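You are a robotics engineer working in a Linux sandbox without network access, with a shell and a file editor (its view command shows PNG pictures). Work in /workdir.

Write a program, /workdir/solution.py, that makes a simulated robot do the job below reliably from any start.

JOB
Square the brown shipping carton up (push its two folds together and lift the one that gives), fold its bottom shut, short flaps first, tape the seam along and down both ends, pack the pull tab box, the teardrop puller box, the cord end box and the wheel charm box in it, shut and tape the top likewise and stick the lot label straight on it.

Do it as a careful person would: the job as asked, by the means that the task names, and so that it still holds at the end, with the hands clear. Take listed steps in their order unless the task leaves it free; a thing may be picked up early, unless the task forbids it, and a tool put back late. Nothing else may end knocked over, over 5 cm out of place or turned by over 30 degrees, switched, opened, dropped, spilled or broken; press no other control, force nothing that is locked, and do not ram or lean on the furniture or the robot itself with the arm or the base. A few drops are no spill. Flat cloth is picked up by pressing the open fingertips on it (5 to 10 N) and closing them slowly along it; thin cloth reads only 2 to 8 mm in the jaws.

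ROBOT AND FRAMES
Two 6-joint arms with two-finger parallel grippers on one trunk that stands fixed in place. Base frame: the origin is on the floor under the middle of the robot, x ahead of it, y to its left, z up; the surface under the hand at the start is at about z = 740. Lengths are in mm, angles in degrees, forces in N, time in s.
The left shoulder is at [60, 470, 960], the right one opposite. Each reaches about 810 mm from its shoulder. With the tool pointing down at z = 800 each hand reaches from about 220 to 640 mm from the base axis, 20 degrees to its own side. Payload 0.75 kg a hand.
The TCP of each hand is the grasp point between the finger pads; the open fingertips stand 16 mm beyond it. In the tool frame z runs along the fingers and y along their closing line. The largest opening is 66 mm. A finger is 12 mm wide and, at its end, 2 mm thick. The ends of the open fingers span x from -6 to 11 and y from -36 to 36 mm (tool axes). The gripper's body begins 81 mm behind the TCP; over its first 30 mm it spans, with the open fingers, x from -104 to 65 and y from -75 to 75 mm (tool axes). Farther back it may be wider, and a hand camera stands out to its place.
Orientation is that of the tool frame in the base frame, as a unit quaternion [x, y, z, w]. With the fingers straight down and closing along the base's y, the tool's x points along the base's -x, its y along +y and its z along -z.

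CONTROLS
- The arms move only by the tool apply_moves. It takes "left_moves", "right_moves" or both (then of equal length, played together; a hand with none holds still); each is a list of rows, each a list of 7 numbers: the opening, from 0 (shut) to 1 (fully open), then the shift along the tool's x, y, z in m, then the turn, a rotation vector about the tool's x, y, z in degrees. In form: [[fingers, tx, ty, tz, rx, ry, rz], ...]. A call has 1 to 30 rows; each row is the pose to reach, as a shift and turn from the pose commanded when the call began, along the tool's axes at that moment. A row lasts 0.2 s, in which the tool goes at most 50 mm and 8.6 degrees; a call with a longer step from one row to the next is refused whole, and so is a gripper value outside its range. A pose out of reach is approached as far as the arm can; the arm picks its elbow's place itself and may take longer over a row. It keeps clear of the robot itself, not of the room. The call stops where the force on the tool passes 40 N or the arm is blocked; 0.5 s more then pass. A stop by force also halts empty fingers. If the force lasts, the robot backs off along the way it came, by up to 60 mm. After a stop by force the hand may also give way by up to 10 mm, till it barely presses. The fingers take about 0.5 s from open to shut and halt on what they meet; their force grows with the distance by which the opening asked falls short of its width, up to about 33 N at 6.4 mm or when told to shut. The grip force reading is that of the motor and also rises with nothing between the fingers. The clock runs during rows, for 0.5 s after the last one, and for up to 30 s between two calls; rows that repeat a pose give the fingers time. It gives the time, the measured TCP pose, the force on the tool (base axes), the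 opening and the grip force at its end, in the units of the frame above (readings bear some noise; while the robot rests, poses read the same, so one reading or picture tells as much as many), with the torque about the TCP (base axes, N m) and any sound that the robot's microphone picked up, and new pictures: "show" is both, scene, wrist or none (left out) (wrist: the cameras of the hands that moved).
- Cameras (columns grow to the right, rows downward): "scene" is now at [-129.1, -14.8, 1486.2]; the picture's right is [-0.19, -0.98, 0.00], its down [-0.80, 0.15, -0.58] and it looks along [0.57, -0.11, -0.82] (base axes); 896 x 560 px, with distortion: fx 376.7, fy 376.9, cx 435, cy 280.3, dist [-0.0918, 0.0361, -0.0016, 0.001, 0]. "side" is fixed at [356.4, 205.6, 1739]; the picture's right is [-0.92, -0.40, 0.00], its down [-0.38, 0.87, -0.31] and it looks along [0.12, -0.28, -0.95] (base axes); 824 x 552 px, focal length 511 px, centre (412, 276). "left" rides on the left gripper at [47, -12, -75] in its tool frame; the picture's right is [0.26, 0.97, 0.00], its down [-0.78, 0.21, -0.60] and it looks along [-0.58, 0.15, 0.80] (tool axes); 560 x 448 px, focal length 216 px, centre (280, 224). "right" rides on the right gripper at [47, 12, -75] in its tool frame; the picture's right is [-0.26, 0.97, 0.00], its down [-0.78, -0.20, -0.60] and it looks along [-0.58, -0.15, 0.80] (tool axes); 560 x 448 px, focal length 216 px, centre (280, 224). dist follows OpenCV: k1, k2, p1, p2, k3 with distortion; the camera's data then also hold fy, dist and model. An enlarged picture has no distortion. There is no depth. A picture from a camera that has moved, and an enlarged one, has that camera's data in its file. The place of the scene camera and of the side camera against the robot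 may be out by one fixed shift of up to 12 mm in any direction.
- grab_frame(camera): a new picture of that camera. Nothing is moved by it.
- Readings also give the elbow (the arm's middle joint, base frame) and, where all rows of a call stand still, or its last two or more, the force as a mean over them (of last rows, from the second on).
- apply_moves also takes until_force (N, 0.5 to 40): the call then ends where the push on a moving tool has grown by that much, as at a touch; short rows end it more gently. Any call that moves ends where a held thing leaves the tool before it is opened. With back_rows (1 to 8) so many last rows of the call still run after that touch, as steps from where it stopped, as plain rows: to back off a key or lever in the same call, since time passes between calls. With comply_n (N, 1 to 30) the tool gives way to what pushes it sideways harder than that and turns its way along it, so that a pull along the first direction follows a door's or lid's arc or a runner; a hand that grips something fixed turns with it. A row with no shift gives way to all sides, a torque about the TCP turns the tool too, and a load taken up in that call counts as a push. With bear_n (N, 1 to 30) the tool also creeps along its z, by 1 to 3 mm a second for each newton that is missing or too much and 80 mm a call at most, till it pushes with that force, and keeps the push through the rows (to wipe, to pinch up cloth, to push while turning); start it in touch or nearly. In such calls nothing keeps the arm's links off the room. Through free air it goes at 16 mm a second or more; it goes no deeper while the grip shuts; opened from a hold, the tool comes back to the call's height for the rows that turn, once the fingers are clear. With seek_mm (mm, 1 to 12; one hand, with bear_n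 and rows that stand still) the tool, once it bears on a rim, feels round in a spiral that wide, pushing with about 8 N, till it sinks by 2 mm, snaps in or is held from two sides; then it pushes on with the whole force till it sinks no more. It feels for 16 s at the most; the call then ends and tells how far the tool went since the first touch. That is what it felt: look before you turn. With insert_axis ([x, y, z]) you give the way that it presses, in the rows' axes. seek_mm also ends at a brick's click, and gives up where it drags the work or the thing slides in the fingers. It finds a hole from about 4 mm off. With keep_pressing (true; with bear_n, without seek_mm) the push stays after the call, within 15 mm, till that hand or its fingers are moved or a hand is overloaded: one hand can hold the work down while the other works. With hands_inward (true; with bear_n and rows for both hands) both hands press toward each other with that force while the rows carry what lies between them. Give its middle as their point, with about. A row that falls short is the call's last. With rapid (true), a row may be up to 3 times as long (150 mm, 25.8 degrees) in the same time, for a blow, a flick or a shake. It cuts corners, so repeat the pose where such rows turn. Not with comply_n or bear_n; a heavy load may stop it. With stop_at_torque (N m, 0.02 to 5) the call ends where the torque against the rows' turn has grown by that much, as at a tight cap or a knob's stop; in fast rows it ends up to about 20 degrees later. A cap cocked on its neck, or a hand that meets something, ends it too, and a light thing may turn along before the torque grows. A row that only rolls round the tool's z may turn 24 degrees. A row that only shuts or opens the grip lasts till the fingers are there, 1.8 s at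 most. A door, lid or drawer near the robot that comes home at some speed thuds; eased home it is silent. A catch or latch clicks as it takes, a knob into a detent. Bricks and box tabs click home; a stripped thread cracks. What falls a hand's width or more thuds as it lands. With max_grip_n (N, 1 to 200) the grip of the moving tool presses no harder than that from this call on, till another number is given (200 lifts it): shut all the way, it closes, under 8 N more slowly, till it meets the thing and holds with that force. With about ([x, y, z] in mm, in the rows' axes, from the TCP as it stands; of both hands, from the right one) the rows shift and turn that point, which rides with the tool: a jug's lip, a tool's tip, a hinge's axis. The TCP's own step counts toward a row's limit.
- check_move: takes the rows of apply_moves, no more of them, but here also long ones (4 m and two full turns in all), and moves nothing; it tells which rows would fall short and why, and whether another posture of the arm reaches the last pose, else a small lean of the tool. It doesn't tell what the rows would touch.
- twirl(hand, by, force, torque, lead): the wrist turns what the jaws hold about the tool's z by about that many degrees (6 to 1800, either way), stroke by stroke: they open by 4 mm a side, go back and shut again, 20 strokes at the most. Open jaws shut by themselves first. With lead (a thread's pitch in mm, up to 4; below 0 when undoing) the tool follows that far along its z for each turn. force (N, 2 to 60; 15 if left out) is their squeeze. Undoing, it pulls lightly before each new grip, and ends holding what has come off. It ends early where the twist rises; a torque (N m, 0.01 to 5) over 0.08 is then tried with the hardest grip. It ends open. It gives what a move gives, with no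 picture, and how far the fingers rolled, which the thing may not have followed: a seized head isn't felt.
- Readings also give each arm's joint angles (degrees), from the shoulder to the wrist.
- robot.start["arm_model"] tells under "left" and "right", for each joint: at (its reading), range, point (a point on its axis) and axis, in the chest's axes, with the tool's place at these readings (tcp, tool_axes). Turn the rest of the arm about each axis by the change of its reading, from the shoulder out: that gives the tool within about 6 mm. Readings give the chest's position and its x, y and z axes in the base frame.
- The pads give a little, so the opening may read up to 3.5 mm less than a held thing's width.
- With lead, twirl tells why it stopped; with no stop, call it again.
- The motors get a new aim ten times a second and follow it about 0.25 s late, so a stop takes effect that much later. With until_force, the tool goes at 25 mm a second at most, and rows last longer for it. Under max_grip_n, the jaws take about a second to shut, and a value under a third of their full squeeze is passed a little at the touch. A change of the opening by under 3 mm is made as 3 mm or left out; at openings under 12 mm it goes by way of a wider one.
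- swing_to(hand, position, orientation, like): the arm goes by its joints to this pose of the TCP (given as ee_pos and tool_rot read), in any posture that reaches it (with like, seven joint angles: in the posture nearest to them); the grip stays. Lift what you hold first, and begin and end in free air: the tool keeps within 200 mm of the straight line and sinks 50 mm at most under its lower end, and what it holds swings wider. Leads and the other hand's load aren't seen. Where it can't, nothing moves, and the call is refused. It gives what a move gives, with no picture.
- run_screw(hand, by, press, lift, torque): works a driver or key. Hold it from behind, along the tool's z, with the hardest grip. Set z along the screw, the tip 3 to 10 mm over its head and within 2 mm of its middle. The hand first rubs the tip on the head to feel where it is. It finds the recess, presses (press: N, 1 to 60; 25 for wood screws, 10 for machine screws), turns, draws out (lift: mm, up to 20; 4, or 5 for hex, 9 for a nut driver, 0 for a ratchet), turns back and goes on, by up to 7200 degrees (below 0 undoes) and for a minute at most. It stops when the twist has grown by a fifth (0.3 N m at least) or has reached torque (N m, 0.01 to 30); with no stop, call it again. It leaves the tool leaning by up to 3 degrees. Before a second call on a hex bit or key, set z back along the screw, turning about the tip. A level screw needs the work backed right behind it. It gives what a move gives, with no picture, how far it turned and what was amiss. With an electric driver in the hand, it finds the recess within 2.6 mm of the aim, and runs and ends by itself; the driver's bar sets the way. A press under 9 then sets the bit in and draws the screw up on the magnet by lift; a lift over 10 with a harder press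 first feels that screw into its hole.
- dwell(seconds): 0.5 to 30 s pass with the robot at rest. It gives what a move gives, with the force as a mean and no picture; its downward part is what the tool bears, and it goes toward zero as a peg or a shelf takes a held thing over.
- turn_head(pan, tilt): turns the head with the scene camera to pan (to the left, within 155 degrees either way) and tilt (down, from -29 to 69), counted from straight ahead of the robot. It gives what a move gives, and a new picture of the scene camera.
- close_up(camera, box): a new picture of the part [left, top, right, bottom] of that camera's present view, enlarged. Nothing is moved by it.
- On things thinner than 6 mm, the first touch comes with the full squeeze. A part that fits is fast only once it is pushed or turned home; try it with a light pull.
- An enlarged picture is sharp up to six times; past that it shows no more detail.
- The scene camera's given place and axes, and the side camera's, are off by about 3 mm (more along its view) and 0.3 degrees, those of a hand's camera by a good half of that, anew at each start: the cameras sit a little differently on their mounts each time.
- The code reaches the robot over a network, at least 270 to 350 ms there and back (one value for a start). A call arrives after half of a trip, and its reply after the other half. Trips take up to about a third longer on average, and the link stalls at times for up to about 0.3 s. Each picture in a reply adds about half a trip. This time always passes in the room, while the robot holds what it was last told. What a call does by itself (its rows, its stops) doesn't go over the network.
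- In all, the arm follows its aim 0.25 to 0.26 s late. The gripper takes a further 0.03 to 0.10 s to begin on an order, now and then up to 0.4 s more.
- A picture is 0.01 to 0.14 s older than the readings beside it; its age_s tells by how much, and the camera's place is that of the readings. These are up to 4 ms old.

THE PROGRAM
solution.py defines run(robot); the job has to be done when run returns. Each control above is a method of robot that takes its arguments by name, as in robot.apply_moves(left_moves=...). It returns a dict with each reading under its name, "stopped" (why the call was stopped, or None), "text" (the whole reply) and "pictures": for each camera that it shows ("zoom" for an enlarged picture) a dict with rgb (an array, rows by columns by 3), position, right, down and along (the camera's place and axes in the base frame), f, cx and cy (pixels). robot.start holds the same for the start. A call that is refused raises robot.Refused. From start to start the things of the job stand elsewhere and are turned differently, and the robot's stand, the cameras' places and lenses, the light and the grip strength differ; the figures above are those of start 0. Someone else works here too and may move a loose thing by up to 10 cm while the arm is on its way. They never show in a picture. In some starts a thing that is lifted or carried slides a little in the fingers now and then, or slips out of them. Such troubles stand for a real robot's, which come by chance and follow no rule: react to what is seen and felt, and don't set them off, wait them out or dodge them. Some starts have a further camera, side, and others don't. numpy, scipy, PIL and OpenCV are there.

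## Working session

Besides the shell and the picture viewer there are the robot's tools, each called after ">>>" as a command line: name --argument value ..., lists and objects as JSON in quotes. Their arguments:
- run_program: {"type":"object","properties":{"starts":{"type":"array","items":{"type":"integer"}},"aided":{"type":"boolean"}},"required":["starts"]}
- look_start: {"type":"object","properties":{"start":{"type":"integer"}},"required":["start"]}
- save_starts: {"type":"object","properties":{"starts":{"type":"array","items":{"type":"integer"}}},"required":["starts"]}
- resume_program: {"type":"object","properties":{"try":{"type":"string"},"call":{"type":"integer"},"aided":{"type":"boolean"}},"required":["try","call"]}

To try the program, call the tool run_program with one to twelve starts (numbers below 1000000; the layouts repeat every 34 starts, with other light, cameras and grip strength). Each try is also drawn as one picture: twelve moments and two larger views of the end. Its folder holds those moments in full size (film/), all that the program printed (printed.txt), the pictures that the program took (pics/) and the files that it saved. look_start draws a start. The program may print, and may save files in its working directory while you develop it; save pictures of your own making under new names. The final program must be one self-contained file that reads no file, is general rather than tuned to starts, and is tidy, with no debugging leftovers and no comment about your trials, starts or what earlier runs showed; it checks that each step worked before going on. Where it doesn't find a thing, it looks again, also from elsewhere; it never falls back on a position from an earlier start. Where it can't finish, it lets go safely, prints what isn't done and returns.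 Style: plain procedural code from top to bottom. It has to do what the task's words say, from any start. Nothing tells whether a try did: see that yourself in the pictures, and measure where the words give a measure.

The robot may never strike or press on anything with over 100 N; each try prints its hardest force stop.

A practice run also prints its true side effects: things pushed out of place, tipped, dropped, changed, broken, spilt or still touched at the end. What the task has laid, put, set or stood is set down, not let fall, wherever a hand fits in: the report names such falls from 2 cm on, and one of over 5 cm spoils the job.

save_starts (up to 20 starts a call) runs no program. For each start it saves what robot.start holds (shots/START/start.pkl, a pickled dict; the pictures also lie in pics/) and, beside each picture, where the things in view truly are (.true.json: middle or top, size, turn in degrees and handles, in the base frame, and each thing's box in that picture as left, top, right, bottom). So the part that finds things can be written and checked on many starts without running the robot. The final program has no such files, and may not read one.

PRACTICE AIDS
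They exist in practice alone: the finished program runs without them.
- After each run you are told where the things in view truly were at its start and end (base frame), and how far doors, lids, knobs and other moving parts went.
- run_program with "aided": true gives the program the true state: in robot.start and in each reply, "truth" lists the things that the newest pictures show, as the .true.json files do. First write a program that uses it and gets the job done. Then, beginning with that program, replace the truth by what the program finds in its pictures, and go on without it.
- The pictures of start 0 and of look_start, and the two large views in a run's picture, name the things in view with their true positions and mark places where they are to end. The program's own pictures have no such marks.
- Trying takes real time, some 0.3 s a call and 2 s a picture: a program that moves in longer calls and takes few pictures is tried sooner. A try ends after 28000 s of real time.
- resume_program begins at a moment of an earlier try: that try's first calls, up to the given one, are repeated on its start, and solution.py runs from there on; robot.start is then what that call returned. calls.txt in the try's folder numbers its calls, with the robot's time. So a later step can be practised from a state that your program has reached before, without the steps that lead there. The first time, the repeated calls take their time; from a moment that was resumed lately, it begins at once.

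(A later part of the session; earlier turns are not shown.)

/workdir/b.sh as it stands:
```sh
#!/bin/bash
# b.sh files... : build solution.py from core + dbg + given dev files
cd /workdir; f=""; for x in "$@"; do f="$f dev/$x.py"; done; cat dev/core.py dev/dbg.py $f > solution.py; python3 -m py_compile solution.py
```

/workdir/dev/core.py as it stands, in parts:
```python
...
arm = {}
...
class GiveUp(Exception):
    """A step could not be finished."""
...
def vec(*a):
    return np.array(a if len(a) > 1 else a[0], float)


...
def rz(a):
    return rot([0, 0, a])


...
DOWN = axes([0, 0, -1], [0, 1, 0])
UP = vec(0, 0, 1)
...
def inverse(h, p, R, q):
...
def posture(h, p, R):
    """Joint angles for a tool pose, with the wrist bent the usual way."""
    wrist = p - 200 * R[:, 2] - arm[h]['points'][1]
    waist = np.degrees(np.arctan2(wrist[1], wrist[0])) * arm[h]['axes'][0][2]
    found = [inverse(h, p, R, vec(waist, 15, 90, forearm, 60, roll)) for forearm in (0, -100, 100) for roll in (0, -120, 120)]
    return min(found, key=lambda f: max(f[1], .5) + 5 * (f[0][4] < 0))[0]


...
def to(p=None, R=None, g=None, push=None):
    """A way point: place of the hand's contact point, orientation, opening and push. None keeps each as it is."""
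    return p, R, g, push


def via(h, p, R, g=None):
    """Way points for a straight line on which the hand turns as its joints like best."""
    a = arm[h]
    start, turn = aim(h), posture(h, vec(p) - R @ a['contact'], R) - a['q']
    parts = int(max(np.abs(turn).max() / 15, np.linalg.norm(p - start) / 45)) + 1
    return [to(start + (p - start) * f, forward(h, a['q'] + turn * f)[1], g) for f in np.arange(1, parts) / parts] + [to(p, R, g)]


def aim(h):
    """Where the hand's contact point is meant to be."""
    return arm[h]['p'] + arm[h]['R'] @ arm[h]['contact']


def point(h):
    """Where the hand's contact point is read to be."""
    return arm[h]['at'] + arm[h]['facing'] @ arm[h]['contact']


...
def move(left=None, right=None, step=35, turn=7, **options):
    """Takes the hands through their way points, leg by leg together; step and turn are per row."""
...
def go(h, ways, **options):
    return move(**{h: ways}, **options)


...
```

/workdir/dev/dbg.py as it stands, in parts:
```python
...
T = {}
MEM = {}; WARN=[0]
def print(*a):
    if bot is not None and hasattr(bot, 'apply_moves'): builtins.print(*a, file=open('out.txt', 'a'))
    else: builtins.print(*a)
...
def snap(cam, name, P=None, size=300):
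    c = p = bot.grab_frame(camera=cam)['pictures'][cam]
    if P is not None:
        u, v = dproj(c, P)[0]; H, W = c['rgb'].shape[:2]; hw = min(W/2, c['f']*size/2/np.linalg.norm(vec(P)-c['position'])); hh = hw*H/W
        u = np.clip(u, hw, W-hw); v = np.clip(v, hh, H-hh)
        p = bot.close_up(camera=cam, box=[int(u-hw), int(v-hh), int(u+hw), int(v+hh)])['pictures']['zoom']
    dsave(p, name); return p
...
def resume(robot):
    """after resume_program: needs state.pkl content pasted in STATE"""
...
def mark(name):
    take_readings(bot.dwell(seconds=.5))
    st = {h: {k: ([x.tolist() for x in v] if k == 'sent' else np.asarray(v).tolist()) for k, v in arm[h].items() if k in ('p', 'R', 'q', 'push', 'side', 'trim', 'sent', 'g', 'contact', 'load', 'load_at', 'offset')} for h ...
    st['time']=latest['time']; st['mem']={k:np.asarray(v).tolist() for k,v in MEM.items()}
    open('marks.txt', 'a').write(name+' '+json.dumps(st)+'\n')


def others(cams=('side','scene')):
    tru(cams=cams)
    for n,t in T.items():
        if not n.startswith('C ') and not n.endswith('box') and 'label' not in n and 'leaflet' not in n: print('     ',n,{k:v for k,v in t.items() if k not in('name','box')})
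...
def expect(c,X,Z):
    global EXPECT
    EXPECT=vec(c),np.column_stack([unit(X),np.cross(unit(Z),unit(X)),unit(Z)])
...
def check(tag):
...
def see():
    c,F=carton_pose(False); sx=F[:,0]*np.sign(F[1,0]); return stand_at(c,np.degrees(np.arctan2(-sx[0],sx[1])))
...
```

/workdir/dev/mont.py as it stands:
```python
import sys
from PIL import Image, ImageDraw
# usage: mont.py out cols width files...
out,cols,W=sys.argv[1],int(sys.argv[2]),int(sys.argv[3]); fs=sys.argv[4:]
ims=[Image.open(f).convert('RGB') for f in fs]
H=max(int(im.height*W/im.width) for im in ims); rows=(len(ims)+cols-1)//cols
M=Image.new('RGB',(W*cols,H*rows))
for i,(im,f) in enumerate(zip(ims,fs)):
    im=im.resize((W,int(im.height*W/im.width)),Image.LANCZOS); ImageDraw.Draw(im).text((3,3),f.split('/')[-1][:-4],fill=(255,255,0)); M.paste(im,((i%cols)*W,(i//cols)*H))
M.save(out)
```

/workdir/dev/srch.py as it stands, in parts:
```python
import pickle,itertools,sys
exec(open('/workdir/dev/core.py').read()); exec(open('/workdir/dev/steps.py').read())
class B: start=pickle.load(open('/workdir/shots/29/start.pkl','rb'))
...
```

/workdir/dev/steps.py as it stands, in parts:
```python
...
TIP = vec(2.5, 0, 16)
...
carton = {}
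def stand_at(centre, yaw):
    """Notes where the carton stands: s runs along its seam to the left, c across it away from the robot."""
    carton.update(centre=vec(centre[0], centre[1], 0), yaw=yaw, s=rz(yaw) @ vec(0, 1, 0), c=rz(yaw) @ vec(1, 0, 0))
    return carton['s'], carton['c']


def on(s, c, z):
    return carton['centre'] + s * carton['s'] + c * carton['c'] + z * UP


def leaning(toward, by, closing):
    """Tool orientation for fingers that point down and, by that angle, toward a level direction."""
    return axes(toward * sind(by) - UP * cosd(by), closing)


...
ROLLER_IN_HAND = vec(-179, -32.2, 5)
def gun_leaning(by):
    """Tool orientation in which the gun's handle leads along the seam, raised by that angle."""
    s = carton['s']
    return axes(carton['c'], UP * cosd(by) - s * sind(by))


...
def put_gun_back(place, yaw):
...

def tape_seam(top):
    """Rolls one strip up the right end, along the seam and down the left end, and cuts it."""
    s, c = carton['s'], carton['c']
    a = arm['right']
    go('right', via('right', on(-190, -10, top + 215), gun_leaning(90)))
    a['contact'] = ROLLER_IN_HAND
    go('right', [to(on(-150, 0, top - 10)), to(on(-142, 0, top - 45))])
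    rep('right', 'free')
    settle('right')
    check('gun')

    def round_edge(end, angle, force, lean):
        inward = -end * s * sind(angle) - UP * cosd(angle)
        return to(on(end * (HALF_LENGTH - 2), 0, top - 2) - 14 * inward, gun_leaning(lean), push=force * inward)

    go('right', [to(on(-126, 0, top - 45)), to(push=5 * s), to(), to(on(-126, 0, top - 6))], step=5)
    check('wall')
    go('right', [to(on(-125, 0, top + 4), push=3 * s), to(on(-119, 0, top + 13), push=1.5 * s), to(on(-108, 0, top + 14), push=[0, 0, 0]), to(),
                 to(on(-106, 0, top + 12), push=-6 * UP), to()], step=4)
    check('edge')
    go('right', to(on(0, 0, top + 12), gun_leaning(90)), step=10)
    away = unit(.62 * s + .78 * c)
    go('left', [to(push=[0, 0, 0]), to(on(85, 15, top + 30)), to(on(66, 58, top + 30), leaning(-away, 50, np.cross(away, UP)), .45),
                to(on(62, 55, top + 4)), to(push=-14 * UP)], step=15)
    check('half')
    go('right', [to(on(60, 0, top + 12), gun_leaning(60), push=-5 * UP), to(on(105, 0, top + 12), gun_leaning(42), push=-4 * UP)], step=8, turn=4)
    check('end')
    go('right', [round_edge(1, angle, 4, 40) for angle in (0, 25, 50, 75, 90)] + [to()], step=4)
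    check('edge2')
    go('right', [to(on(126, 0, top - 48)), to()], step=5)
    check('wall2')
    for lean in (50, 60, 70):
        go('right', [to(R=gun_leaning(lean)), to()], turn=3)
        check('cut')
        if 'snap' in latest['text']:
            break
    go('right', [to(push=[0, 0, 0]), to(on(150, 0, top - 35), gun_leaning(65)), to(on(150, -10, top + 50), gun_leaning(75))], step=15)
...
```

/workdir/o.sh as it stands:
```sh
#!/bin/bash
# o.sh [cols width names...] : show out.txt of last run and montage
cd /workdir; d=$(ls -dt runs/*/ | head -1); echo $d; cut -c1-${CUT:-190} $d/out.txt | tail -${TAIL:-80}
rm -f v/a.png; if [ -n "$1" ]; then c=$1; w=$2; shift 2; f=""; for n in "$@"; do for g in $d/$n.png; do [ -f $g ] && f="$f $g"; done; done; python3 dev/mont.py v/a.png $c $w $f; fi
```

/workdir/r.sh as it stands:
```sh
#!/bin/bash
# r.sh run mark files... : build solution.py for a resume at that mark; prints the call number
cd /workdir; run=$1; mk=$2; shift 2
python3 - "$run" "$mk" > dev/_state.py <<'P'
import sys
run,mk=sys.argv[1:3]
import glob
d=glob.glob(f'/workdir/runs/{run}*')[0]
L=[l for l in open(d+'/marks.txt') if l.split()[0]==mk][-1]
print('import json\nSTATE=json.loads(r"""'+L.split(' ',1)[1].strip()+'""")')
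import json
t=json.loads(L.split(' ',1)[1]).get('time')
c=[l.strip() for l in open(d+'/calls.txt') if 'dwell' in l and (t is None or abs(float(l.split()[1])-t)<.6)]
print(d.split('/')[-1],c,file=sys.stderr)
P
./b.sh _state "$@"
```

```bash
cd /workdir; CUT=200 ./o.sh
```

```text
runs/048_start29/
8.1, 45.0, -16.1]
left_elbow: [161.0, 313.0, 1202.2]
right_ee_pos: [423.8, -241.0, 1126.6]
right_tool_rot: [0.674, 0.175, 0.709, -0.113]
right_wrist_force: [2.0, 2.4, -12.2]
right_torque: [0.23, -0.15, -0.17]
right_gripper_width: 21.7
right_gripper_force: 32.2
right_joint angles: [39.5, -16.6, 0.0, 135.3, -150.7, 34.1, -31.0]
right_elbow: [38.1, -488.0, 1264.0]
right joints allow a turn about the tool's z of: [200.0, -140.0]
chest position: [-0.2, 0.1, 959.8]
chest axes: [[1.0, 0.0, 0.0003], [0.0, 1.0, 0.0], [-0.0003, 0.0, 1.0]]
head pan, tilt: [17.1, 46.0]
stops so far: 1, the hardest at 40 N
0 t=277.2 [440.0, -272.0, 1085.0] centre [-36.3  16.9   5.3] handle [56.9 -1.6  2. ] w 21.7 f 32.2 [  38.1  -17.3  135.9 -146.4   33.3  -29.7]
0 t=281.6 [440.0, -272.0, 1087.0] centre [-36.2  17.4   4.9] handle [57.  -0.8  2. ] w 21.7 f 32.0 [  38.1  -17.4  135.8 -146.7   33.2  -29.7]
1 t=284.2 [440.0, -272.0, 1088.0] centre [-36.3  17.6   5. ] handle [56.9 -0.9  2.3] w 21.7 f 31.9 [  38.1  -17.5  135.7 -146.7   33.2  -29.7]
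2 t=286.9 [440.0, -272.0, 1088.0] centre [-36.9  17.3   5. ] handle [57.3 -1.1  2.4] w 21.7 f 31.2 [  38.1  -17.5  135.6 -146.7   33.2  -29.7]
```

```bash
cd /workdir
python3 - <<'E'
s=open('dev/steps.py').read()
s=s.replace("on(-190, -10, top + 215), gun_leaning(90)","on(-185, 0, top + 185), gun_leaning(90)")
s=s.replace("[to(on(-150, 0, top - 10)), to(on(-142, 0, top - 45))]","[to(on(-150, 0, top - 20)), to(on(-142, 0, top - 45))], step=20")
open('dev/steps.py','w').write(s)
E
cat > /tmp/p.py <<'E'
exec(open('/workdir/dev/srch.py').read().split('def sol')[0])
stand_at((378,-88),21); a=arm['right']; a['contact']=vec(2.5,0,0)
for top in (909,836):
  a['R']=rz(7)@DOWN; a['p']=vec(420,-470,1000); a['q']=posture('right',a['p'],a['R']); q=a['q']
  for p,R,g,_ in via('right',on(-185,0,top+185),gun_leaning(90)):
    q,m=inverse('right',p,R,q); K=np.column_stack([carton['s'],carton['c'],UP]); print(K.T@(p+R@ROLLER_IN_HAND-carton['centre']),K.T@(p+R@vec(-78,27,0)-carton['centre']),q)
E
python3 /tmp/p.py; ./r.sh 045 shut steps e24
```

```text
[-406.   83. 1009.] [-337.  -11. 1001.] [ 11.   1. 100. -14.  79.  -1.]
[-361.   98. 1017.] [-310.   -6. 1000.] [ 21.   1. 101. -28.  81.   2.]
[-312.  109. 1019.] [-285.   -3.  998.] [ 29.   2. 103. -41.  82.   3.]
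[-263.  113. 1014.] [-263.   -3.  995.] [ 37.   3. 107. -53.  83.   2.]
[-217.  109. 1002.] [-244.   -5.  992.] [ 42.   3. 112. -65.  82.  -0.]
[-178.   97.  985.] [-229.   -8.  990.] [ 46.   2. 118. -77.  80.  -4.]
[-148.   79.  966.] [-219.  -11.  989.] [ 49.   0. 124. -89.  76.  -8.]
[-131.   57.  946.] [-213.  -13.  990.] [  49.   -2.  130. -102.   70.  -13.]
[-126.   35.  930.] [-211.  -13.  995.] [  46.   -6.  135. -117.   62.  -18.]
[-135.   17.  918.] [-211.   -9. 1003.] [  41.   -9.  138. -135.   50.  -21.]
[-153.    5.  915.] [-212.    0. 1016.] [  35.  -12.  137. -157.   37.  -19.]
[-409.   82.  993.] [-338.  -11.  990.] [ 11.   3.  99. -14.  82.  -1.]
[-369.   96.  987.] [-314.   -7.  980.] [ 20.   6.  99. -27.  85.   2.]
[-326.  107.  977.] [-291.   -5.  969.] [ 29.   8. 100. -39.  88.   3.]
[-282.  111.  962.] [-271.   -5.  959.] [ 36.  11. 103. -51.  89.   2.]
[-241.  109.  943.] [-253.   -8.  950.] [ 42.  12. 108. -62.  89.  -0.]
[-204.   99.  922.] [-240.  -11.  943.] [ 47.  13. 114. -74.  87.  -3.]
[-174.   83.  900.] [-230.  -14.  937.] [ 49.  12. 121. -87.  84.  -6.]
[-154.   62.  880.] [-223.  -15.  935.] [  50.   10.  129. -101.   80.   -8.]
[-144.   40.  862.] [-218.  -14.  935.] [  48.    7.  136. -118.   74.  -11.]
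[-144.   20.  849.] [-215.   -9.  938.] [  43.    4.  141. -138.   65.  -13.]
[-153.    5.  842.] [-212.    0.  943.] [  35.   -0.  143. -163.   54.  -10.]045_start29 ['125 254.3 s dwell']
```

```bash
cd /workdir; sed -i 's/on(-185, 0, top + 185), gun_leaning(90)/on(-172, 0, top + 190), gun_leaning(68)/; s/\[to(on(-150, 0, top - 20)), to(on(-142, 0, top - 45))\]/[to(on(-152, 0, top - 25), gun_leaning(90)), to(on(-142, 0, top - 45))]/' dev/steps.py; sed -i 's/on(-185,0,top+185),gun_leaning(90)/on(-172,0,top+190),gun_leaning(68)/' /tmp/p.py; python3 /tmp/p.py | sed -n '6,12p'; ./r.sh 045 shut steps e24; python3 dev/dry.py
```

```text
[-165.   73.  956.] [-224.  -25.  984.] [ 47.   1. 117. -75.  79. -18.]
[-149.   50.  934.] [-220.  -29.  985.] [ 50.  -0. 123. -87.  75. -25.]
[-147.   27.  917.] [-220.  -30.  990.] [  50.   -3.  129. -100.   70.  -32.]
[-160.   10.  908.] [-223.  -26. 1000.] [  48.   -6.  134. -114.   61.  -39.]
[-182.    1.  909.] [-226.  -16. 1016.] [  44.  -10.  136. -131.   50.  -45.]
[-209.    5.  921.] [-226.   -0. 1037.] [  38.  -12.  136. -152.   37.  -45.]
[-401.   84.  992.] [-334.  -12.  990.] [ 11.   3.  99. -14.  81.  -3.]
dry done045_start29 ['125 254.3 s dwell']
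```

>>> resume_program --try "045_start29" --call 125 --aided true

```text
start 29: the program ran to its end; ended at 375 s after 90 calls; force stops 0; side effects: lot carton is still touched; lot carton left is still touched; picture: runs/049_start29/film.png
truly, at the start (base frame, mm): pull tab box middle [355.0, 142.0, 757.0], turned -127.0 degrees; brown shipping carton inside top [474.0, -34.0, 818.0], turned -92.0 degrees; teardrop puller box middle [342.0, 263.0, 757.0], turned 54.0 degrees; cord end box middle [557.0, 146.0, 757.0], turned -133.0 degrees; wheel charm box middle [495.0, 263.0, 757.0], turned 129.0 degrees; lot label middle [654.0, 215.0, 815.0], turned -90.0 degrees; brown shipping carton left bottom flap middle [435.0, 2.0, 748.0], turned to 0.0 degrees (shut 90.0, open 0.0); brown shipping carton front bottom flap middle [430.0, -33.0, 742.0], turned to 0.0 degrees (shut 90.0, open 0.0); brown shipping carton back bottom flap middle [425.0, -182.0, 751.0], turned to 0.0 degrees (shut 90.0, open 0.0); brown shipping carton right bottom flap middle [428.0, -218.0, 744.0], turned to -0.0 degrees (shut 90.0, open 0.0); brown shipping carton left wall middle [515.0, 0.0, 748.0], turned to 2.0 degrees (shut 90.0, open 0.0); brown shipping carton back wall middle [509.0, -185.0, 751.0], turned to 178.0 degrees (shut 90.0, open 0.0); brown shipping carton left top flap middle [595.0, -3.0, 748.0], turned to 0.0 degrees (shut 90.0, open 0.0); label feeder middle [680.0, 215.0, 777.0], turned -90.0 degrees; brown shipping carton front top flap middle [597.0, -38.0, 742.0], turned to 0.0 degrees (shut 90.0, open 0.0)
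truly, at the end (base frame, mm): brown shipping carton middle [220.0, -86.0, 832.0], turned -70.0 degrees; pull tab box middle [342.0, 178.0, 757.0], turned -159.0 degrees; brown shipping carton inside top [275.0, -50.0, 888.0], turned -70.0 degrees; teardrop puller box middle [342.0, 263.0, 757.0], turned 54.0 degrees; cord end box middle [561.0, 175.0, 757.0], turned -135.0 degrees; wheel charm box middle [495.0, 263.0, 757.0], turned 129.0 degrees; lot label middle [654.0, 215.0, 815.0], turned -90.0 degrees; brown shipping carton left wall middle [252.0, 43.0, 824.0], turned to 87.5 degrees (shut 90.0, open 0.0); brown shipping carton left bottom flap middle [250.0, 14.0, 872.0], turned to 89.9 degrees (shut 90.0, open 0.0); brown shipping carton back wall middle [358.0, -32.0, 872.0], turned to 92.5 degrees (shut 90.0, open 0.0); brown shipping carton back bottom flap middle [309.0, -40.0, 905.0], turned to 90.2 degrees (shut 90.0, open 0.0); brown shipping carton right top flap middle [352.0, -172.0, 805.0], turned to 0.0 degrees (shut 90.0, open 0.0); brown shipping carton left top flap middle [263.0, 65.0, 758.0], turned to -58.7 degrees (shut 90.0, open 0.0); brown shipping carton right wall middle [326.0, -161.0, 879.0], turned to 87.5 degrees (shut 90.0, open 0.0); brown shipping carton back top flap middle [395.0, -39.0, 798.0], turned to -17.7 degrees (shut 90.0, open 0.0); brown shipping carton front bottom flap middle [239.0, -65.0, 884.0], turned to 90.2 degrees (shut 90.0, open 0.0)
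truly, parts that move: brown shipping carton left bottom flap turns from 90 (shut) to 0 (open) degrees: 0 at the start, 0 to 90 on the way, 89.9 at the end; brown shipping carton front bottom flap turns from 90 (shut) to 0 (open) degrees: 0 at the start, 0 to 90.3 on the way, 90.2 at the end; brown shipping carton back bottom flap turns from 90 (shut) to 0 (open) degrees: 0 at the start, 0 to 90.3 on the way, 90.2 at the end; brown shipping carton right bottom flap turns from 90 (shut) to 0 (open) degrees: -0 at the start, -0 to 90.2 on the way, 90 at the end; brown shipping carton left wall turns from 90 (shut) to 0 (open) degrees: 2 at the start, 2 to 88 on the way, 87.5 at the end; brown shipping carton back wall turns from 90 (shut) to 0 (open) degrees: 178 at the start, 92 to 178 on the way, 92.5 at the end; brown shipping carton left top flap turns from 90 (shut) to 0 (open) degrees: 0 at the start, -58.7 to 1.8 on the way, -58.7 at the end; brown shipping carton front top flap turns from 90 (shut) to 0 (open) degrees: 0 at the start, -3.2 to 0 on the way, -3.2 at the end
```

```bash
cd /workdir; CUT=200 ./o.sh 3 520 'd?'
```

```text
runs/049_start29/
free t=280 r aim [ 421.3 -211.3  864. ] err [0.8 0.7 0.2] rot [ 0.1 -0.5  0.2] F [ 2.5 -1.   1.2] w 21.7
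gun       t=284 d [  0.9  -0.5 862.3] yaw -0.2 tilt 1 bbf=90 fbf=90 lbf=90 lw=88 rbf=90 | L [ 3.2 -3.6  2.2] R [ 0.  -1.4 -1.3] roller [-141.4    4.   861.7] a 90
   >> heard: rip, rip
wall      t=291 d [  1.1  -0.3 862.5] yaw -0.2 tilt 1 bbf=90 fbf=90 lbf=90 lw=88 rbf=90 | L [ 3.5 -3.5  2.2] R [ 7.8 -2.2 -1.1] roller [-124.2    0.1  899.7] a 89
   >> heard: rip
edge      t=296 d [  1.1  -0.2 862.5] yaw -0.2 tilt 1 bbf=90 fbf=90 lbf=90 lw=88 rbf=90 | L [ 3.7 -3.4  2.2] R [-13.9  -1.3  -6.4] roller [-124.1    4.2  911.5] a 86
   >> heard: rip
   >> heard: rip
half      t=306 d [112.   -0.1 861.1] yaw -0.8 tilt 0 bbf=90 fbf=90 lbf=90 lw=87 rbf=90 rw=87 | L [6.  8.3 4.4] R [-11.   -6.5 -15.7] roller [-124.7    2.5  893.8] a 87
   >> heard: rip, rip
end       t=313 d [111.8   0.3 861.1] yaw -0.8 tilt 0 bbf=90 fbf=90 lbf=90 lw=87 rbf=90 rw=87 | L [6.2 8.5 4.3] R [  1.2  -7.  -13.8] roller [-40.4  -1.5 920.6] a 32
edge2     t=317 d [111.8   0.3 861.1] yaw -0.8 tilt 0 bbf=90 fbf=90 lbf=90 lw=87 rbf=90 rw=87 | L [6.2 8.5 4.4] R [-24.6  13.3  21. ] roller [-25.    3.8 920. ] a 33
   >> heard: rip
wall2     t=322 d [112.    0.4 861.1] yaw -0.7 tilt 0 bbf=90 fbf=90 lbf=90 lw=87 rbf=90 rw=87 | L [6.2 8.6 4.5] R [-34.9  14.5  43.5] roller [-49.2   9.1 921.1] a 20
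   >> heard: rip
cut       t=325 d [112.    0.6 861.1] yaw -0.8 tilt 0 bbf=90 fbf=90 lbf=90 lw=88 rbf=90 rw=88 | L [6.2 8.7 4.4] R [-37.   17.   42.4] roller [-58.   11.  920.5] a 28
cut       t=329 d [112.    0.6 861.1] yaw -0.8 tilt 0 bbf=90 fbf=90 lbf=90 lw=88 rbf=90 rw=88 | L [6.3 8.8 4.3] R [-41.1  17.   44.7] roller [-68.   13.4 921. ] a 36
   >> heard: rip
cut       t=332 d [112.2   0.7 861.1] yaw -0.9 tilt 0 bbf=90 fbf=90 lbf=90 lw=88 rbf=90 rw=88 | L [6.3 8.9 4.3] R [-44.3  19.4  44.1] roller [-80.9  16.  920.8] a 42
   >> heard: rip
taped     t=340 d [112.3  -2.3 861.1] yaw -0.7 tilt 0 bbf=90 fbf=90 lbf=90 ltf=2 lw=88 rbf=90 rw=88 | L [-0.8  2.8  0.9] R [-1.2  6.2  3.9] roller [ 35.4  -6.  948.1] a 74
   >> heard: snap
      C {'centre': [258.0, 3.0, 861.0], 'size': [220.0, 91.0, 4.0], 'yaw': -70.0, 'tilt': 90, 'foot_top_z': [816.0, 907.0]}
      red tape gun {'centre': [524.0, -494.0, 769.0], 'size': [307.0, 125.0, 58.0], 'yaw': 7.0, 'tilt': 0, 'foot_top_z': [740.0, 798.0], 'handles': [[433.0, -522.0, 769.0]]}
```

```bash
cd /workdir; python3 - <<'E'
s=open('dev/steps.py').read()
a=s.index("    def round_edge"); b=s.index("    go('right', [to(on(-126, 0, top - 45))")
s=s[:a]+s[b:]
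a=s.index("    go('right', [to(on(-125, 0, top + 4)"); b=s.index("    check('edge')")
s=s[:a]+"""    go('right', [to(on(-126, 0, top + 16)), to(on(-108, 0, top + 22), push=[0, 0, 0]), to()], step=5)
    check('over')
    go('right', [to(on(-106, 0, top + 12)), to(push=-6 * UP), to()], step=5)
"""+s[b:]
s=s.replace("""    go('right', [round_edge(1, angle, 4, 40) for angle in (0, 25, 50, 75, 90)] + [to()], step=4)
""","""    go('right', [to(on(122, 0, top + 12), gun_leaning(40)), to(on(134, 0, top + 4), push=-2 * UP), to(on(132, 0, top - 6), push=[0, 0, 0]), to()], step=5)
    check('off')
    go('right', [to(on(126, 0, top - 6)), to(push=-4 * s), to()], step=5)
""")
s=s.replace("    check('edge')\n","    check('edge')\n    if (aim('right') - point('right')) @ s > 10:\n        raise GiveUp('edge')\n")
open('dev/steps.py','w').write(s)
E
cat > dev/e24.py <<'E'
MARKS=('half','end','wall2','taped')
def run(robot):
    resume(robot); expect([374,-77,861],[-.35,.94,0],-UP); stand_at(MEM['centre'],float(MEM['yaw']))
    tape_seam(909,1)
    put_gun_back(vec(507,-491,769),7)
    snap('side','d0',on(0,0,900),400); others(); mark('back')
    s,c=see(); arm['right']['contact']=TIP
    move(via('left',on(190,0,850),leaning(-s,25,-c),1),via('right',on(-190,0,850),leaning(s,35,c),1))
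    snap('left','d1',on(114,0,880),160); snap('right','d2',on(-114,0,880),160)
E
python3 - <<'E'
s=open('/workdir/dev/steps.py').read()
a=s.index("    go('right', via('right', on(-172"); b=s.index("    go('right', [to(on(-126, 0, top - 45))")
s=s[:a]+"    if not skip:\n"+''.join('    '+l+'\n' if l else '\n' for l in s[a:b].split('\n')[:-1])+s[b:]
s=s.replace("def tape_seam(top):","def tape_seam(top, skip=0):")
open('/workdir/dev/steps.py','w').write(s)
E
./r.sh 049 gun steps e24; python3 dev/dry.py
```

```text
dry done049_start29 ['145 287.1 s dwell']
```

>>> resume_program --try "049_start29" --call 145 --aided true

```text
start 29: the program crashed; ended at 301 s after 15 calls; force stops 0; side effects: lot carton back bottom is still touched; lot carton front bottom is still touched; tape gun is still touched; picture: runs/050_start29/film.png
truly, at the start (base frame, mm): pull tab box middle [355.0, 142.0, 757.0], turned -127.0 degrees; brown shipping carton inside top [474.0, -34.0, 818.0], turned -92.0 degrees; teardrop puller box middle [342.0, 263.0, 757.0], turned 54.0 degrees; cord end box middle [557.0, 146.0, 757.0], turned -133.0 degrees; wheel charm box middle [495.0, 263.0, 757.0], turned 129.0 degrees; lot label middle [654.0, 215.0, 815.0], turned -90.0 degrees; brown shipping carton left bottom flap middle [435.0, 2.0, 748.0], turned to 0.0 degrees (shut 90.0, open 0.0); brown shipping carton front bottom flap middle [430.0, -33.0, 742.0], turned to 0.0 degrees (shut 90.0, open 0.0); brown shipping carton back bottom flap middle [425.0, -182.0, 751.0], turned to 0.0 degrees (shut 90.0, open 0.0); brown shipping carton right bottom flap middle [428.0, -218.0, 744.0], turned to -0.0 degrees (shut 90.0, open 0.0); brown shipping carton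 left wall middle [515.0, 0.0, 748.0], turned to 2.0 degrees (shut 90.0, open 0.0); brown shipping carton back wall middle [509.0, -185.0, 751.0], turned to 178.0 degrees (shut 90.0, open 0.0); brown shipping carton left top flap middle [595.0, -3.0, 748.0], turned to 0.0 degrees (shut 90.0, open 0.0); label feeder middle [680.0, 215.0, 777.0], turned -90.0 degrees; brown shipping carton front top flap middle [597.0, -38.0, 742.0], turned to 0.0 degrees (shut 90.0, open 0.0)
truly, at the end (base frame, mm): brown shipping carton middle [300.0, -103.0, 862.0], turned -69.0 degrees; pull tab box middle [355.0, 142.0, 757.0], turned -127.0 degrees; brown shipping carton inside top [371.0, -75.0, 902.0], turned -69.0 degrees; teardrop puller box middle [342.0, 263.0, 757.0], turned 54.0 degrees; cord end box middle [561.0, 175.0, 757.0], turned -135.0 degrees; wheel charm box middle [495.0, 263.0, 757.0], turned 129.0 degrees; lot label middle [654.0, 215.0, 815.0], turned -90.0 degrees; brown shipping carton left bottom flap middle [344.0, -8.0, 903.0], turned to 90.0 degrees (shut 90.0, open 0.0); red tape gun middle [427.0, -234.0, 1048.0], turned -70.0 degrees; brown shipping carton front bottom flap middle [335.0, -88.0, 908.0], turned to 90.3 degrees (shut 90.0, open 0.0); brown shipping carton left wall middle [332.0, 27.0, 861.0], turned to 88.0 degrees (shut 90.0, open 0.0); brown shipping carton back bottom flap middle [408.0, -65.0, 908.0], turned to 90.3 degrees (shut 90.0, open 0.0); brown shipping carton back wall middle [445.0, -52.0, 863.0], turned to 92.0 degrees (shut 90.0, open 0.0); brown shipping carton right bottom flap middle [399.0, -145.0, 905.0], turned to 90.2 degrees (shut 90.0, open 0.0); brown shipping carton left top flap middle [333.0, 25.0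, 781.0], turned to 1.1 degrees (shut 90.0, open 0.0); brown shipping carton front top flap middle [301.0, -104.0, 778.0], turned to -0.2 degrees (shut 90.0, open 0.0)
truly, parts that move: brown shipping carton left bottom flap turns from 90 (shut) to 0 (open) degrees: 0 at the start, 0 to 90 on the way, 90 at the end; brown shipping carton front bottom flap turns from 90 (shut) to 0 (open) degrees: 0 at the start, 0 to 90.3 on the way, 90.3 at the end; brown shipping carton back bottom flap turns from 90 (shut) to 0 (open) degrees: 0 at the start, 0 to 90.3 on the way, 90.3 at the end; brown shipping carton right bottom flap turns from 90 (shut) to 0 (open) degrees: -0 at the start, -0 to 90.2 on the way, 90.2 at the end; brown shipping carton left wall turns from 90 (shut) to 0 (open) degrees: 2 at the start, 2 to 88 on the way, 88 at the end; brown shipping carton back wall turns from 90 (shut) to 0 (open) degrees: 178 at the start, 92 to 178 on the way, 92 at the end; brown shipping carton left top flap turns from 90 (shut) to 0 (open) degrees: 0 at the start, 0 to 1.1 on the way, 1.1 at the end; brown shipping carton front top flap turns from 90 (shut) to 0 (open) degrees: 0 at the start, -0.4 to 0 on the way, -0.2 at the end
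Traceback (most recent call last):
  File "solution.py", line 647, in run
    tape_seam(909,1)
    ~~~~~~~~~^^^^^^^
  File "solution.py", line 621, in tape_seam
    raise GiveUp('edge')
<run_path>.GiveUp: edge
```

```bash
cd /workdir; CUT=200 ./o.sh 3 520 'd?'
```

```text
runs/050_start29/
   >> heard: rip, rip
wall      t=291 d [  1.1  -0.3 862.5] yaw -0.2 tilt 1 bbf=90 fbf=90 lbf=90 lw=88 rbf=90 | L [ 3.7 -3.5  2.1] R [ 7.  -2.7 -1.3] roller [-125.3   -2.1  900.4] a 89
over      t=295 d [  1.1  -0.2 862.5] yaw -0.2 tilt 1 bbf=90 fbf=90 lbf=90 lw=88 rbf=90 | L [ 3.9 -3.5  2.1] R [-1.4  1.8  2.4] roller [-110.5    8.2  932. ] a 89
   >> heard: rip
edge      t=299 d [  0.7  -0.  862.3] yaw -0.2 tilt 1 bbf=90 fbf=90 lbf=90 lw=88 rbf=90 | L [ 3.3 -3.3  2.1] R [-16.7  -4.7 -13.5] roller [-126.1   -1.7  904.1] a 86
Traceback (most recent call last):
  File "/workdir/dev/mont.py", line 6, in <module>
    H=max(int(im.height*W/im.width) for im in ims); rows=(len(ims)+cols-1)//cols
ValueError: max() iterable argument is empty
```

```bash
cd /workdir; python3 - <<'E'
s=open('dev/steps.py').read()
s=s.replace("to(on(-108, 0, top + 22), push=[0, 0, 0]), to()]","to(on(-108, 0, top + 20), push=[0, 0, 0]), to(on(-90, 0, top + 18))]")
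s=s.replace("[to(on(-106, 0, top + 12)), to(push=-6 * UP), to()]","[to(on(-88, 0, top + 12)), to(push=-6 * UP), to()]")
s=s.replace("@ s > 10:","@ s > 20:")
open('dev/steps.py','w').write(s)
E
./r.sh 049 gun steps e24; python3 dev/dry.py
```

```text
dry done049_start29 ['145 287.1 s dwell']
```

>>> resume_program --try "049_start29" --call 145 --aided true

```text
start 29: the program ran to its end; ended at 378 s after 74 calls; force stops 0; side effects: none; picture: runs/051_start29/film.png
truly, at the start (base frame, mm): pull tab box middle [355.0, 142.0, 757.0], turned -127.0 degrees; brown shipping carton inside top [474.0, -34.0, 818.0], turned -92.0 degrees; teardrop puller box middle [342.0, 263.0, 757.0], turned 54.0 degrees; cord end box middle [557.0, 146.0, 757.0], turned -133.0 degrees; wheel charm box middle [495.0, 263.0, 757.0], turned 129.0 degrees; lot label middle [654.0, 215.0, 815.0], turned -90.0 degrees; brown shipping carton left bottom flap middle [435.0, 2.0, 748.0], turned to 0.0 degrees (shut 90.0, open 0.0); brown shipping carton front bottom flap middle [430.0, -33.0, 742.0], turned to 0.0 degrees (shut 90.0, open 0.0); brown shipping carton back bottom flap middle [425.0, -182.0, 751.0], turned to 0.0 degrees (shut 90.0, open 0.0); brown shipping carton right bottom flap middle [428.0, -218.0, 744.0], turned to -0.0 degrees (shut 90.0, open 0.0); brown shipping carton left wall middle [515.0, 0.0, 748.0], turned to 2.0 degrees (shut 90.0, open 0.0); brown shipping carton back wall middle [509.0, -185.0, 751.0], turned to 178.0 degrees (shut 90.0, open 0.0); brown shipping carton left top flap middle [595.0, -3.0, 748.0], turned to 0.0 degrees (shut 90.0, open 0.0); label feeder middle [680.0, 215.0, 777.0], turned -90.0 degrees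; brown shipping carton front top flap middle [597.0, -38.0, 742.0], turned to 0.0 degrees (shut 90.0, open 0.0)
truly, at the end (base frame, mm): brown shipping carton middle [299.0, -105.0, 861.0], turned -69.0 degrees; pull tab box middle [355.0, 142.0, 757.0], turned -127.0 degrees; brown shipping carton inside top [371.0, -77.0, 901.0], turned -69.0 degrees; teardrop puller box middle [342.0, 263.0, 757.0], turned 54.0 degrees; cord end box middle [561.0, 175.0, 757.0], turned -135.0 degrees; wheel charm box middle [495.0, 263.0, 757.0], turned 129.0 degrees; lot label middle [654.0, 215.0, 815.0], turned -90.0 degrees; brown shipping carton left wall middle [332.0, 25.0, 861.0], turned to 88.0 degrees (shut 90.0, open 0.0); brown shipping carton right wall middle [412.0, -184.0, 861.0], turned to 88.0 degrees (shut 90.0, open 0.0); brown shipping carton left top flap middle [332.0, 24.0, 782.0], turned to 1.0 degrees (shut 90.0, open 0.0); brown shipping carton right top flap middle [412.0, -184.0, 782.0], turned to -0.0 degrees (shut 90.0, open 0.0); brown shipping carton left bottom flap middle [344.0, -11.0, 903.0], turned to 90.0 degrees (shut 90.0, open 0.0); brown shipping carton right bottom flap middle [400.0, -148.0, 903.0], turned to 90.2 degrees (shut 90.0, open 0.0); brown shipping carton front bottom flap middle [335.0, -91.0, 907.0], turned to 90.3 degrees (shut 90.0, open 0.0); brown shipping carton back bottom flap middle [409.0, -68.0, 907.0], turned to 90.3 degrees (shut 90.0, open 0.0); brown shipping carton back wall middle [445.0, -54.0, 861.0], turned to 92.0 degrees (shut 90.0, open 0.0)
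truly, parts that move: brown shipping carton left bottom flap turns from 90 (shut) to 0 (open) degrees: 0 at the start, 0 to 90.1 on the way, 90 at the end; brown shipping carton front bottom flap turns from 90 (shut) to 0 (open) degrees: 0 at the start, 0 to 90.4 on the way, 90.3 at the end; brown shipping carton back bottom flap turns from 90 (shut) to 0 (open) degrees: 0 at the start, 0 to 90.3 on the way, 90.3 at the end; brown shipping carton right bottom flap turns from 90 (shut) to 0 (open) degrees: -0 at the start, -0 to 90.5 on the way, 90.2 at the end; brown shipping carton left wall turns from 90 (shut) to 0 (open) degrees: 2 at the start, 2 to 88 on the way, 88 at the end; brown shipping carton back wall turns from 90 (shut) to 0 (open) degrees: 178 at the start, 92 to 178 on the way, 92 at the end; brown shipping carton left top flap turns from 90 (shut) to 0 (open) degrees: 0 at the start, 0 to 1.1 on the way, 1 at the end; brown shipping carton front top flap turns from 90 (shut) to 0 (open) degrees: 0 at the start, -0.4 to 0.4 on the way, 0.4 at the end
```

```bash
cd /workdir; CUT=200 ./o.sh 3 520 'd?'
```

```text
runs/051_start29/
   >> heard: rip, rip
wall      t=291 d [  1.1  -0.3 862.5] yaw -0.2 tilt 1 bbf=90 fbf=90 lbf=90 lw=88 rbf=90 | L [ 3.7 -3.5  2.1] R [ 7.  -2.7 -1.3] roller [-125.3   -2.1  900.4] a 89
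over      t=296 d [  1.1  -0.2 862.5] yaw -0.2 tilt 1 bbf=90 fbf=90 lbf=90 lw=88 rbf=90 | L [ 3.9 -3.5  2.1] R [-2.3  0.1  1.9] roller [-94.1   7.1 927.6] a 89
   >> heard: rip
edge      t=300 d [ -0.1  -0.3 861.9] yaw -0.2 tilt 0 bbf=90 fbf=90 lbf=90 lw=88 rbf=90 | L [ 2.2 -3.1  2.1] R [-2.4  1.9  2.9] roller [-89.2   4.6 921.8] a 90
   >> heard: rip, rip
half      t=309 d [ -1.1   0.2 861. ] yaw 0.1 tilt 0 bbf=90 fbf=90 lbf=90 lw=88 rbf=90 rw=88 | L [6.4 8.3 4.4] R [-1.3  0.7  1.4] roller [  1.9   0.8 920.6] a 91
   >> heard: rip, rip, rip
end       t=316 d [ -1.    1.3 861.3] yaw 0.1 tilt 0 bbf=90 fbf=90 lbf=90 lw=88 rbf=90 rw=88 | L [6.6 9.1 4.5] R [-4.8 -4.7 -0.3] roller [ 97.7  -6.  920. ] a 40
off       t=322 d [ -0.8   2.4 861.1] yaw 0.0 tilt 0 bbf=90 fbf=90 lbf=90 lw=88 rbf=90 rw=88 | L [ 6.9 10.4  4.4] R [0.8 4.9 5.5] roller [131.8  -0.4 904.9] a 39
edge2     t=325 d [ -0.9   2.4 861. ] yaw 0.1 tilt 0 bbf=90 fbf=90 lbf=90 lw=88 rbf=90 rw=88 | L [ 6.7 10.6  4.4] R [-2.1  7.2  8.5] roller [124.8   1.9 906.2] a 39
   >> heard: rip, rip
wall2     t=330 d [ -0.9   2.4 861. ] yaw 0.1 tilt 0 bbf=90 fbf=90 lbf=90 lw=88 rbf=90 rw=88 | L [ 6.6 10.6  4.5] R [-6.4  5.5 10.1] roller [126.5  -0.5 859.5] a 42
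   >> heard: snap
cut       t=334 d [ -1.    2.6 861. ] yaw 0.1 tilt 0 bbf=90 fbf=90 lbf=90 lw=88 rbf=90 rw=88 | L [ 6.6 10.6  4.5] R [-6.9  7.9  6.1] roller [128.2   3.1 857.3] a 51
taped     t=342 d [ -1.3  -1.  861.1] yaw -0.1 tilt 0 bbf=90 fbf=90 lbf=90 lw=88 rbf=90 | L [-0.1  2.8  0.3] R [-0.2  4.3  5. ] roller [163.2  -5.6 959. ] a 77
      C {'centre': [299.0, -105.0, 861.0], 'size': [220.0, 91.0, 4.0], 'yaw': -69.0, 'tilt': 90, 'foot_top_z': [816.0, 907.0]}
      red tape gun {'centre': [512.0, -495.0, 769.0], 'size': [307.0, 125.0, 58.0], 'yaw': 7.0, 'tilt': 0, 'foot_top_z': [740.0, 798.0], 'handles': [[421.0, -523.0, 769.0]]}
```

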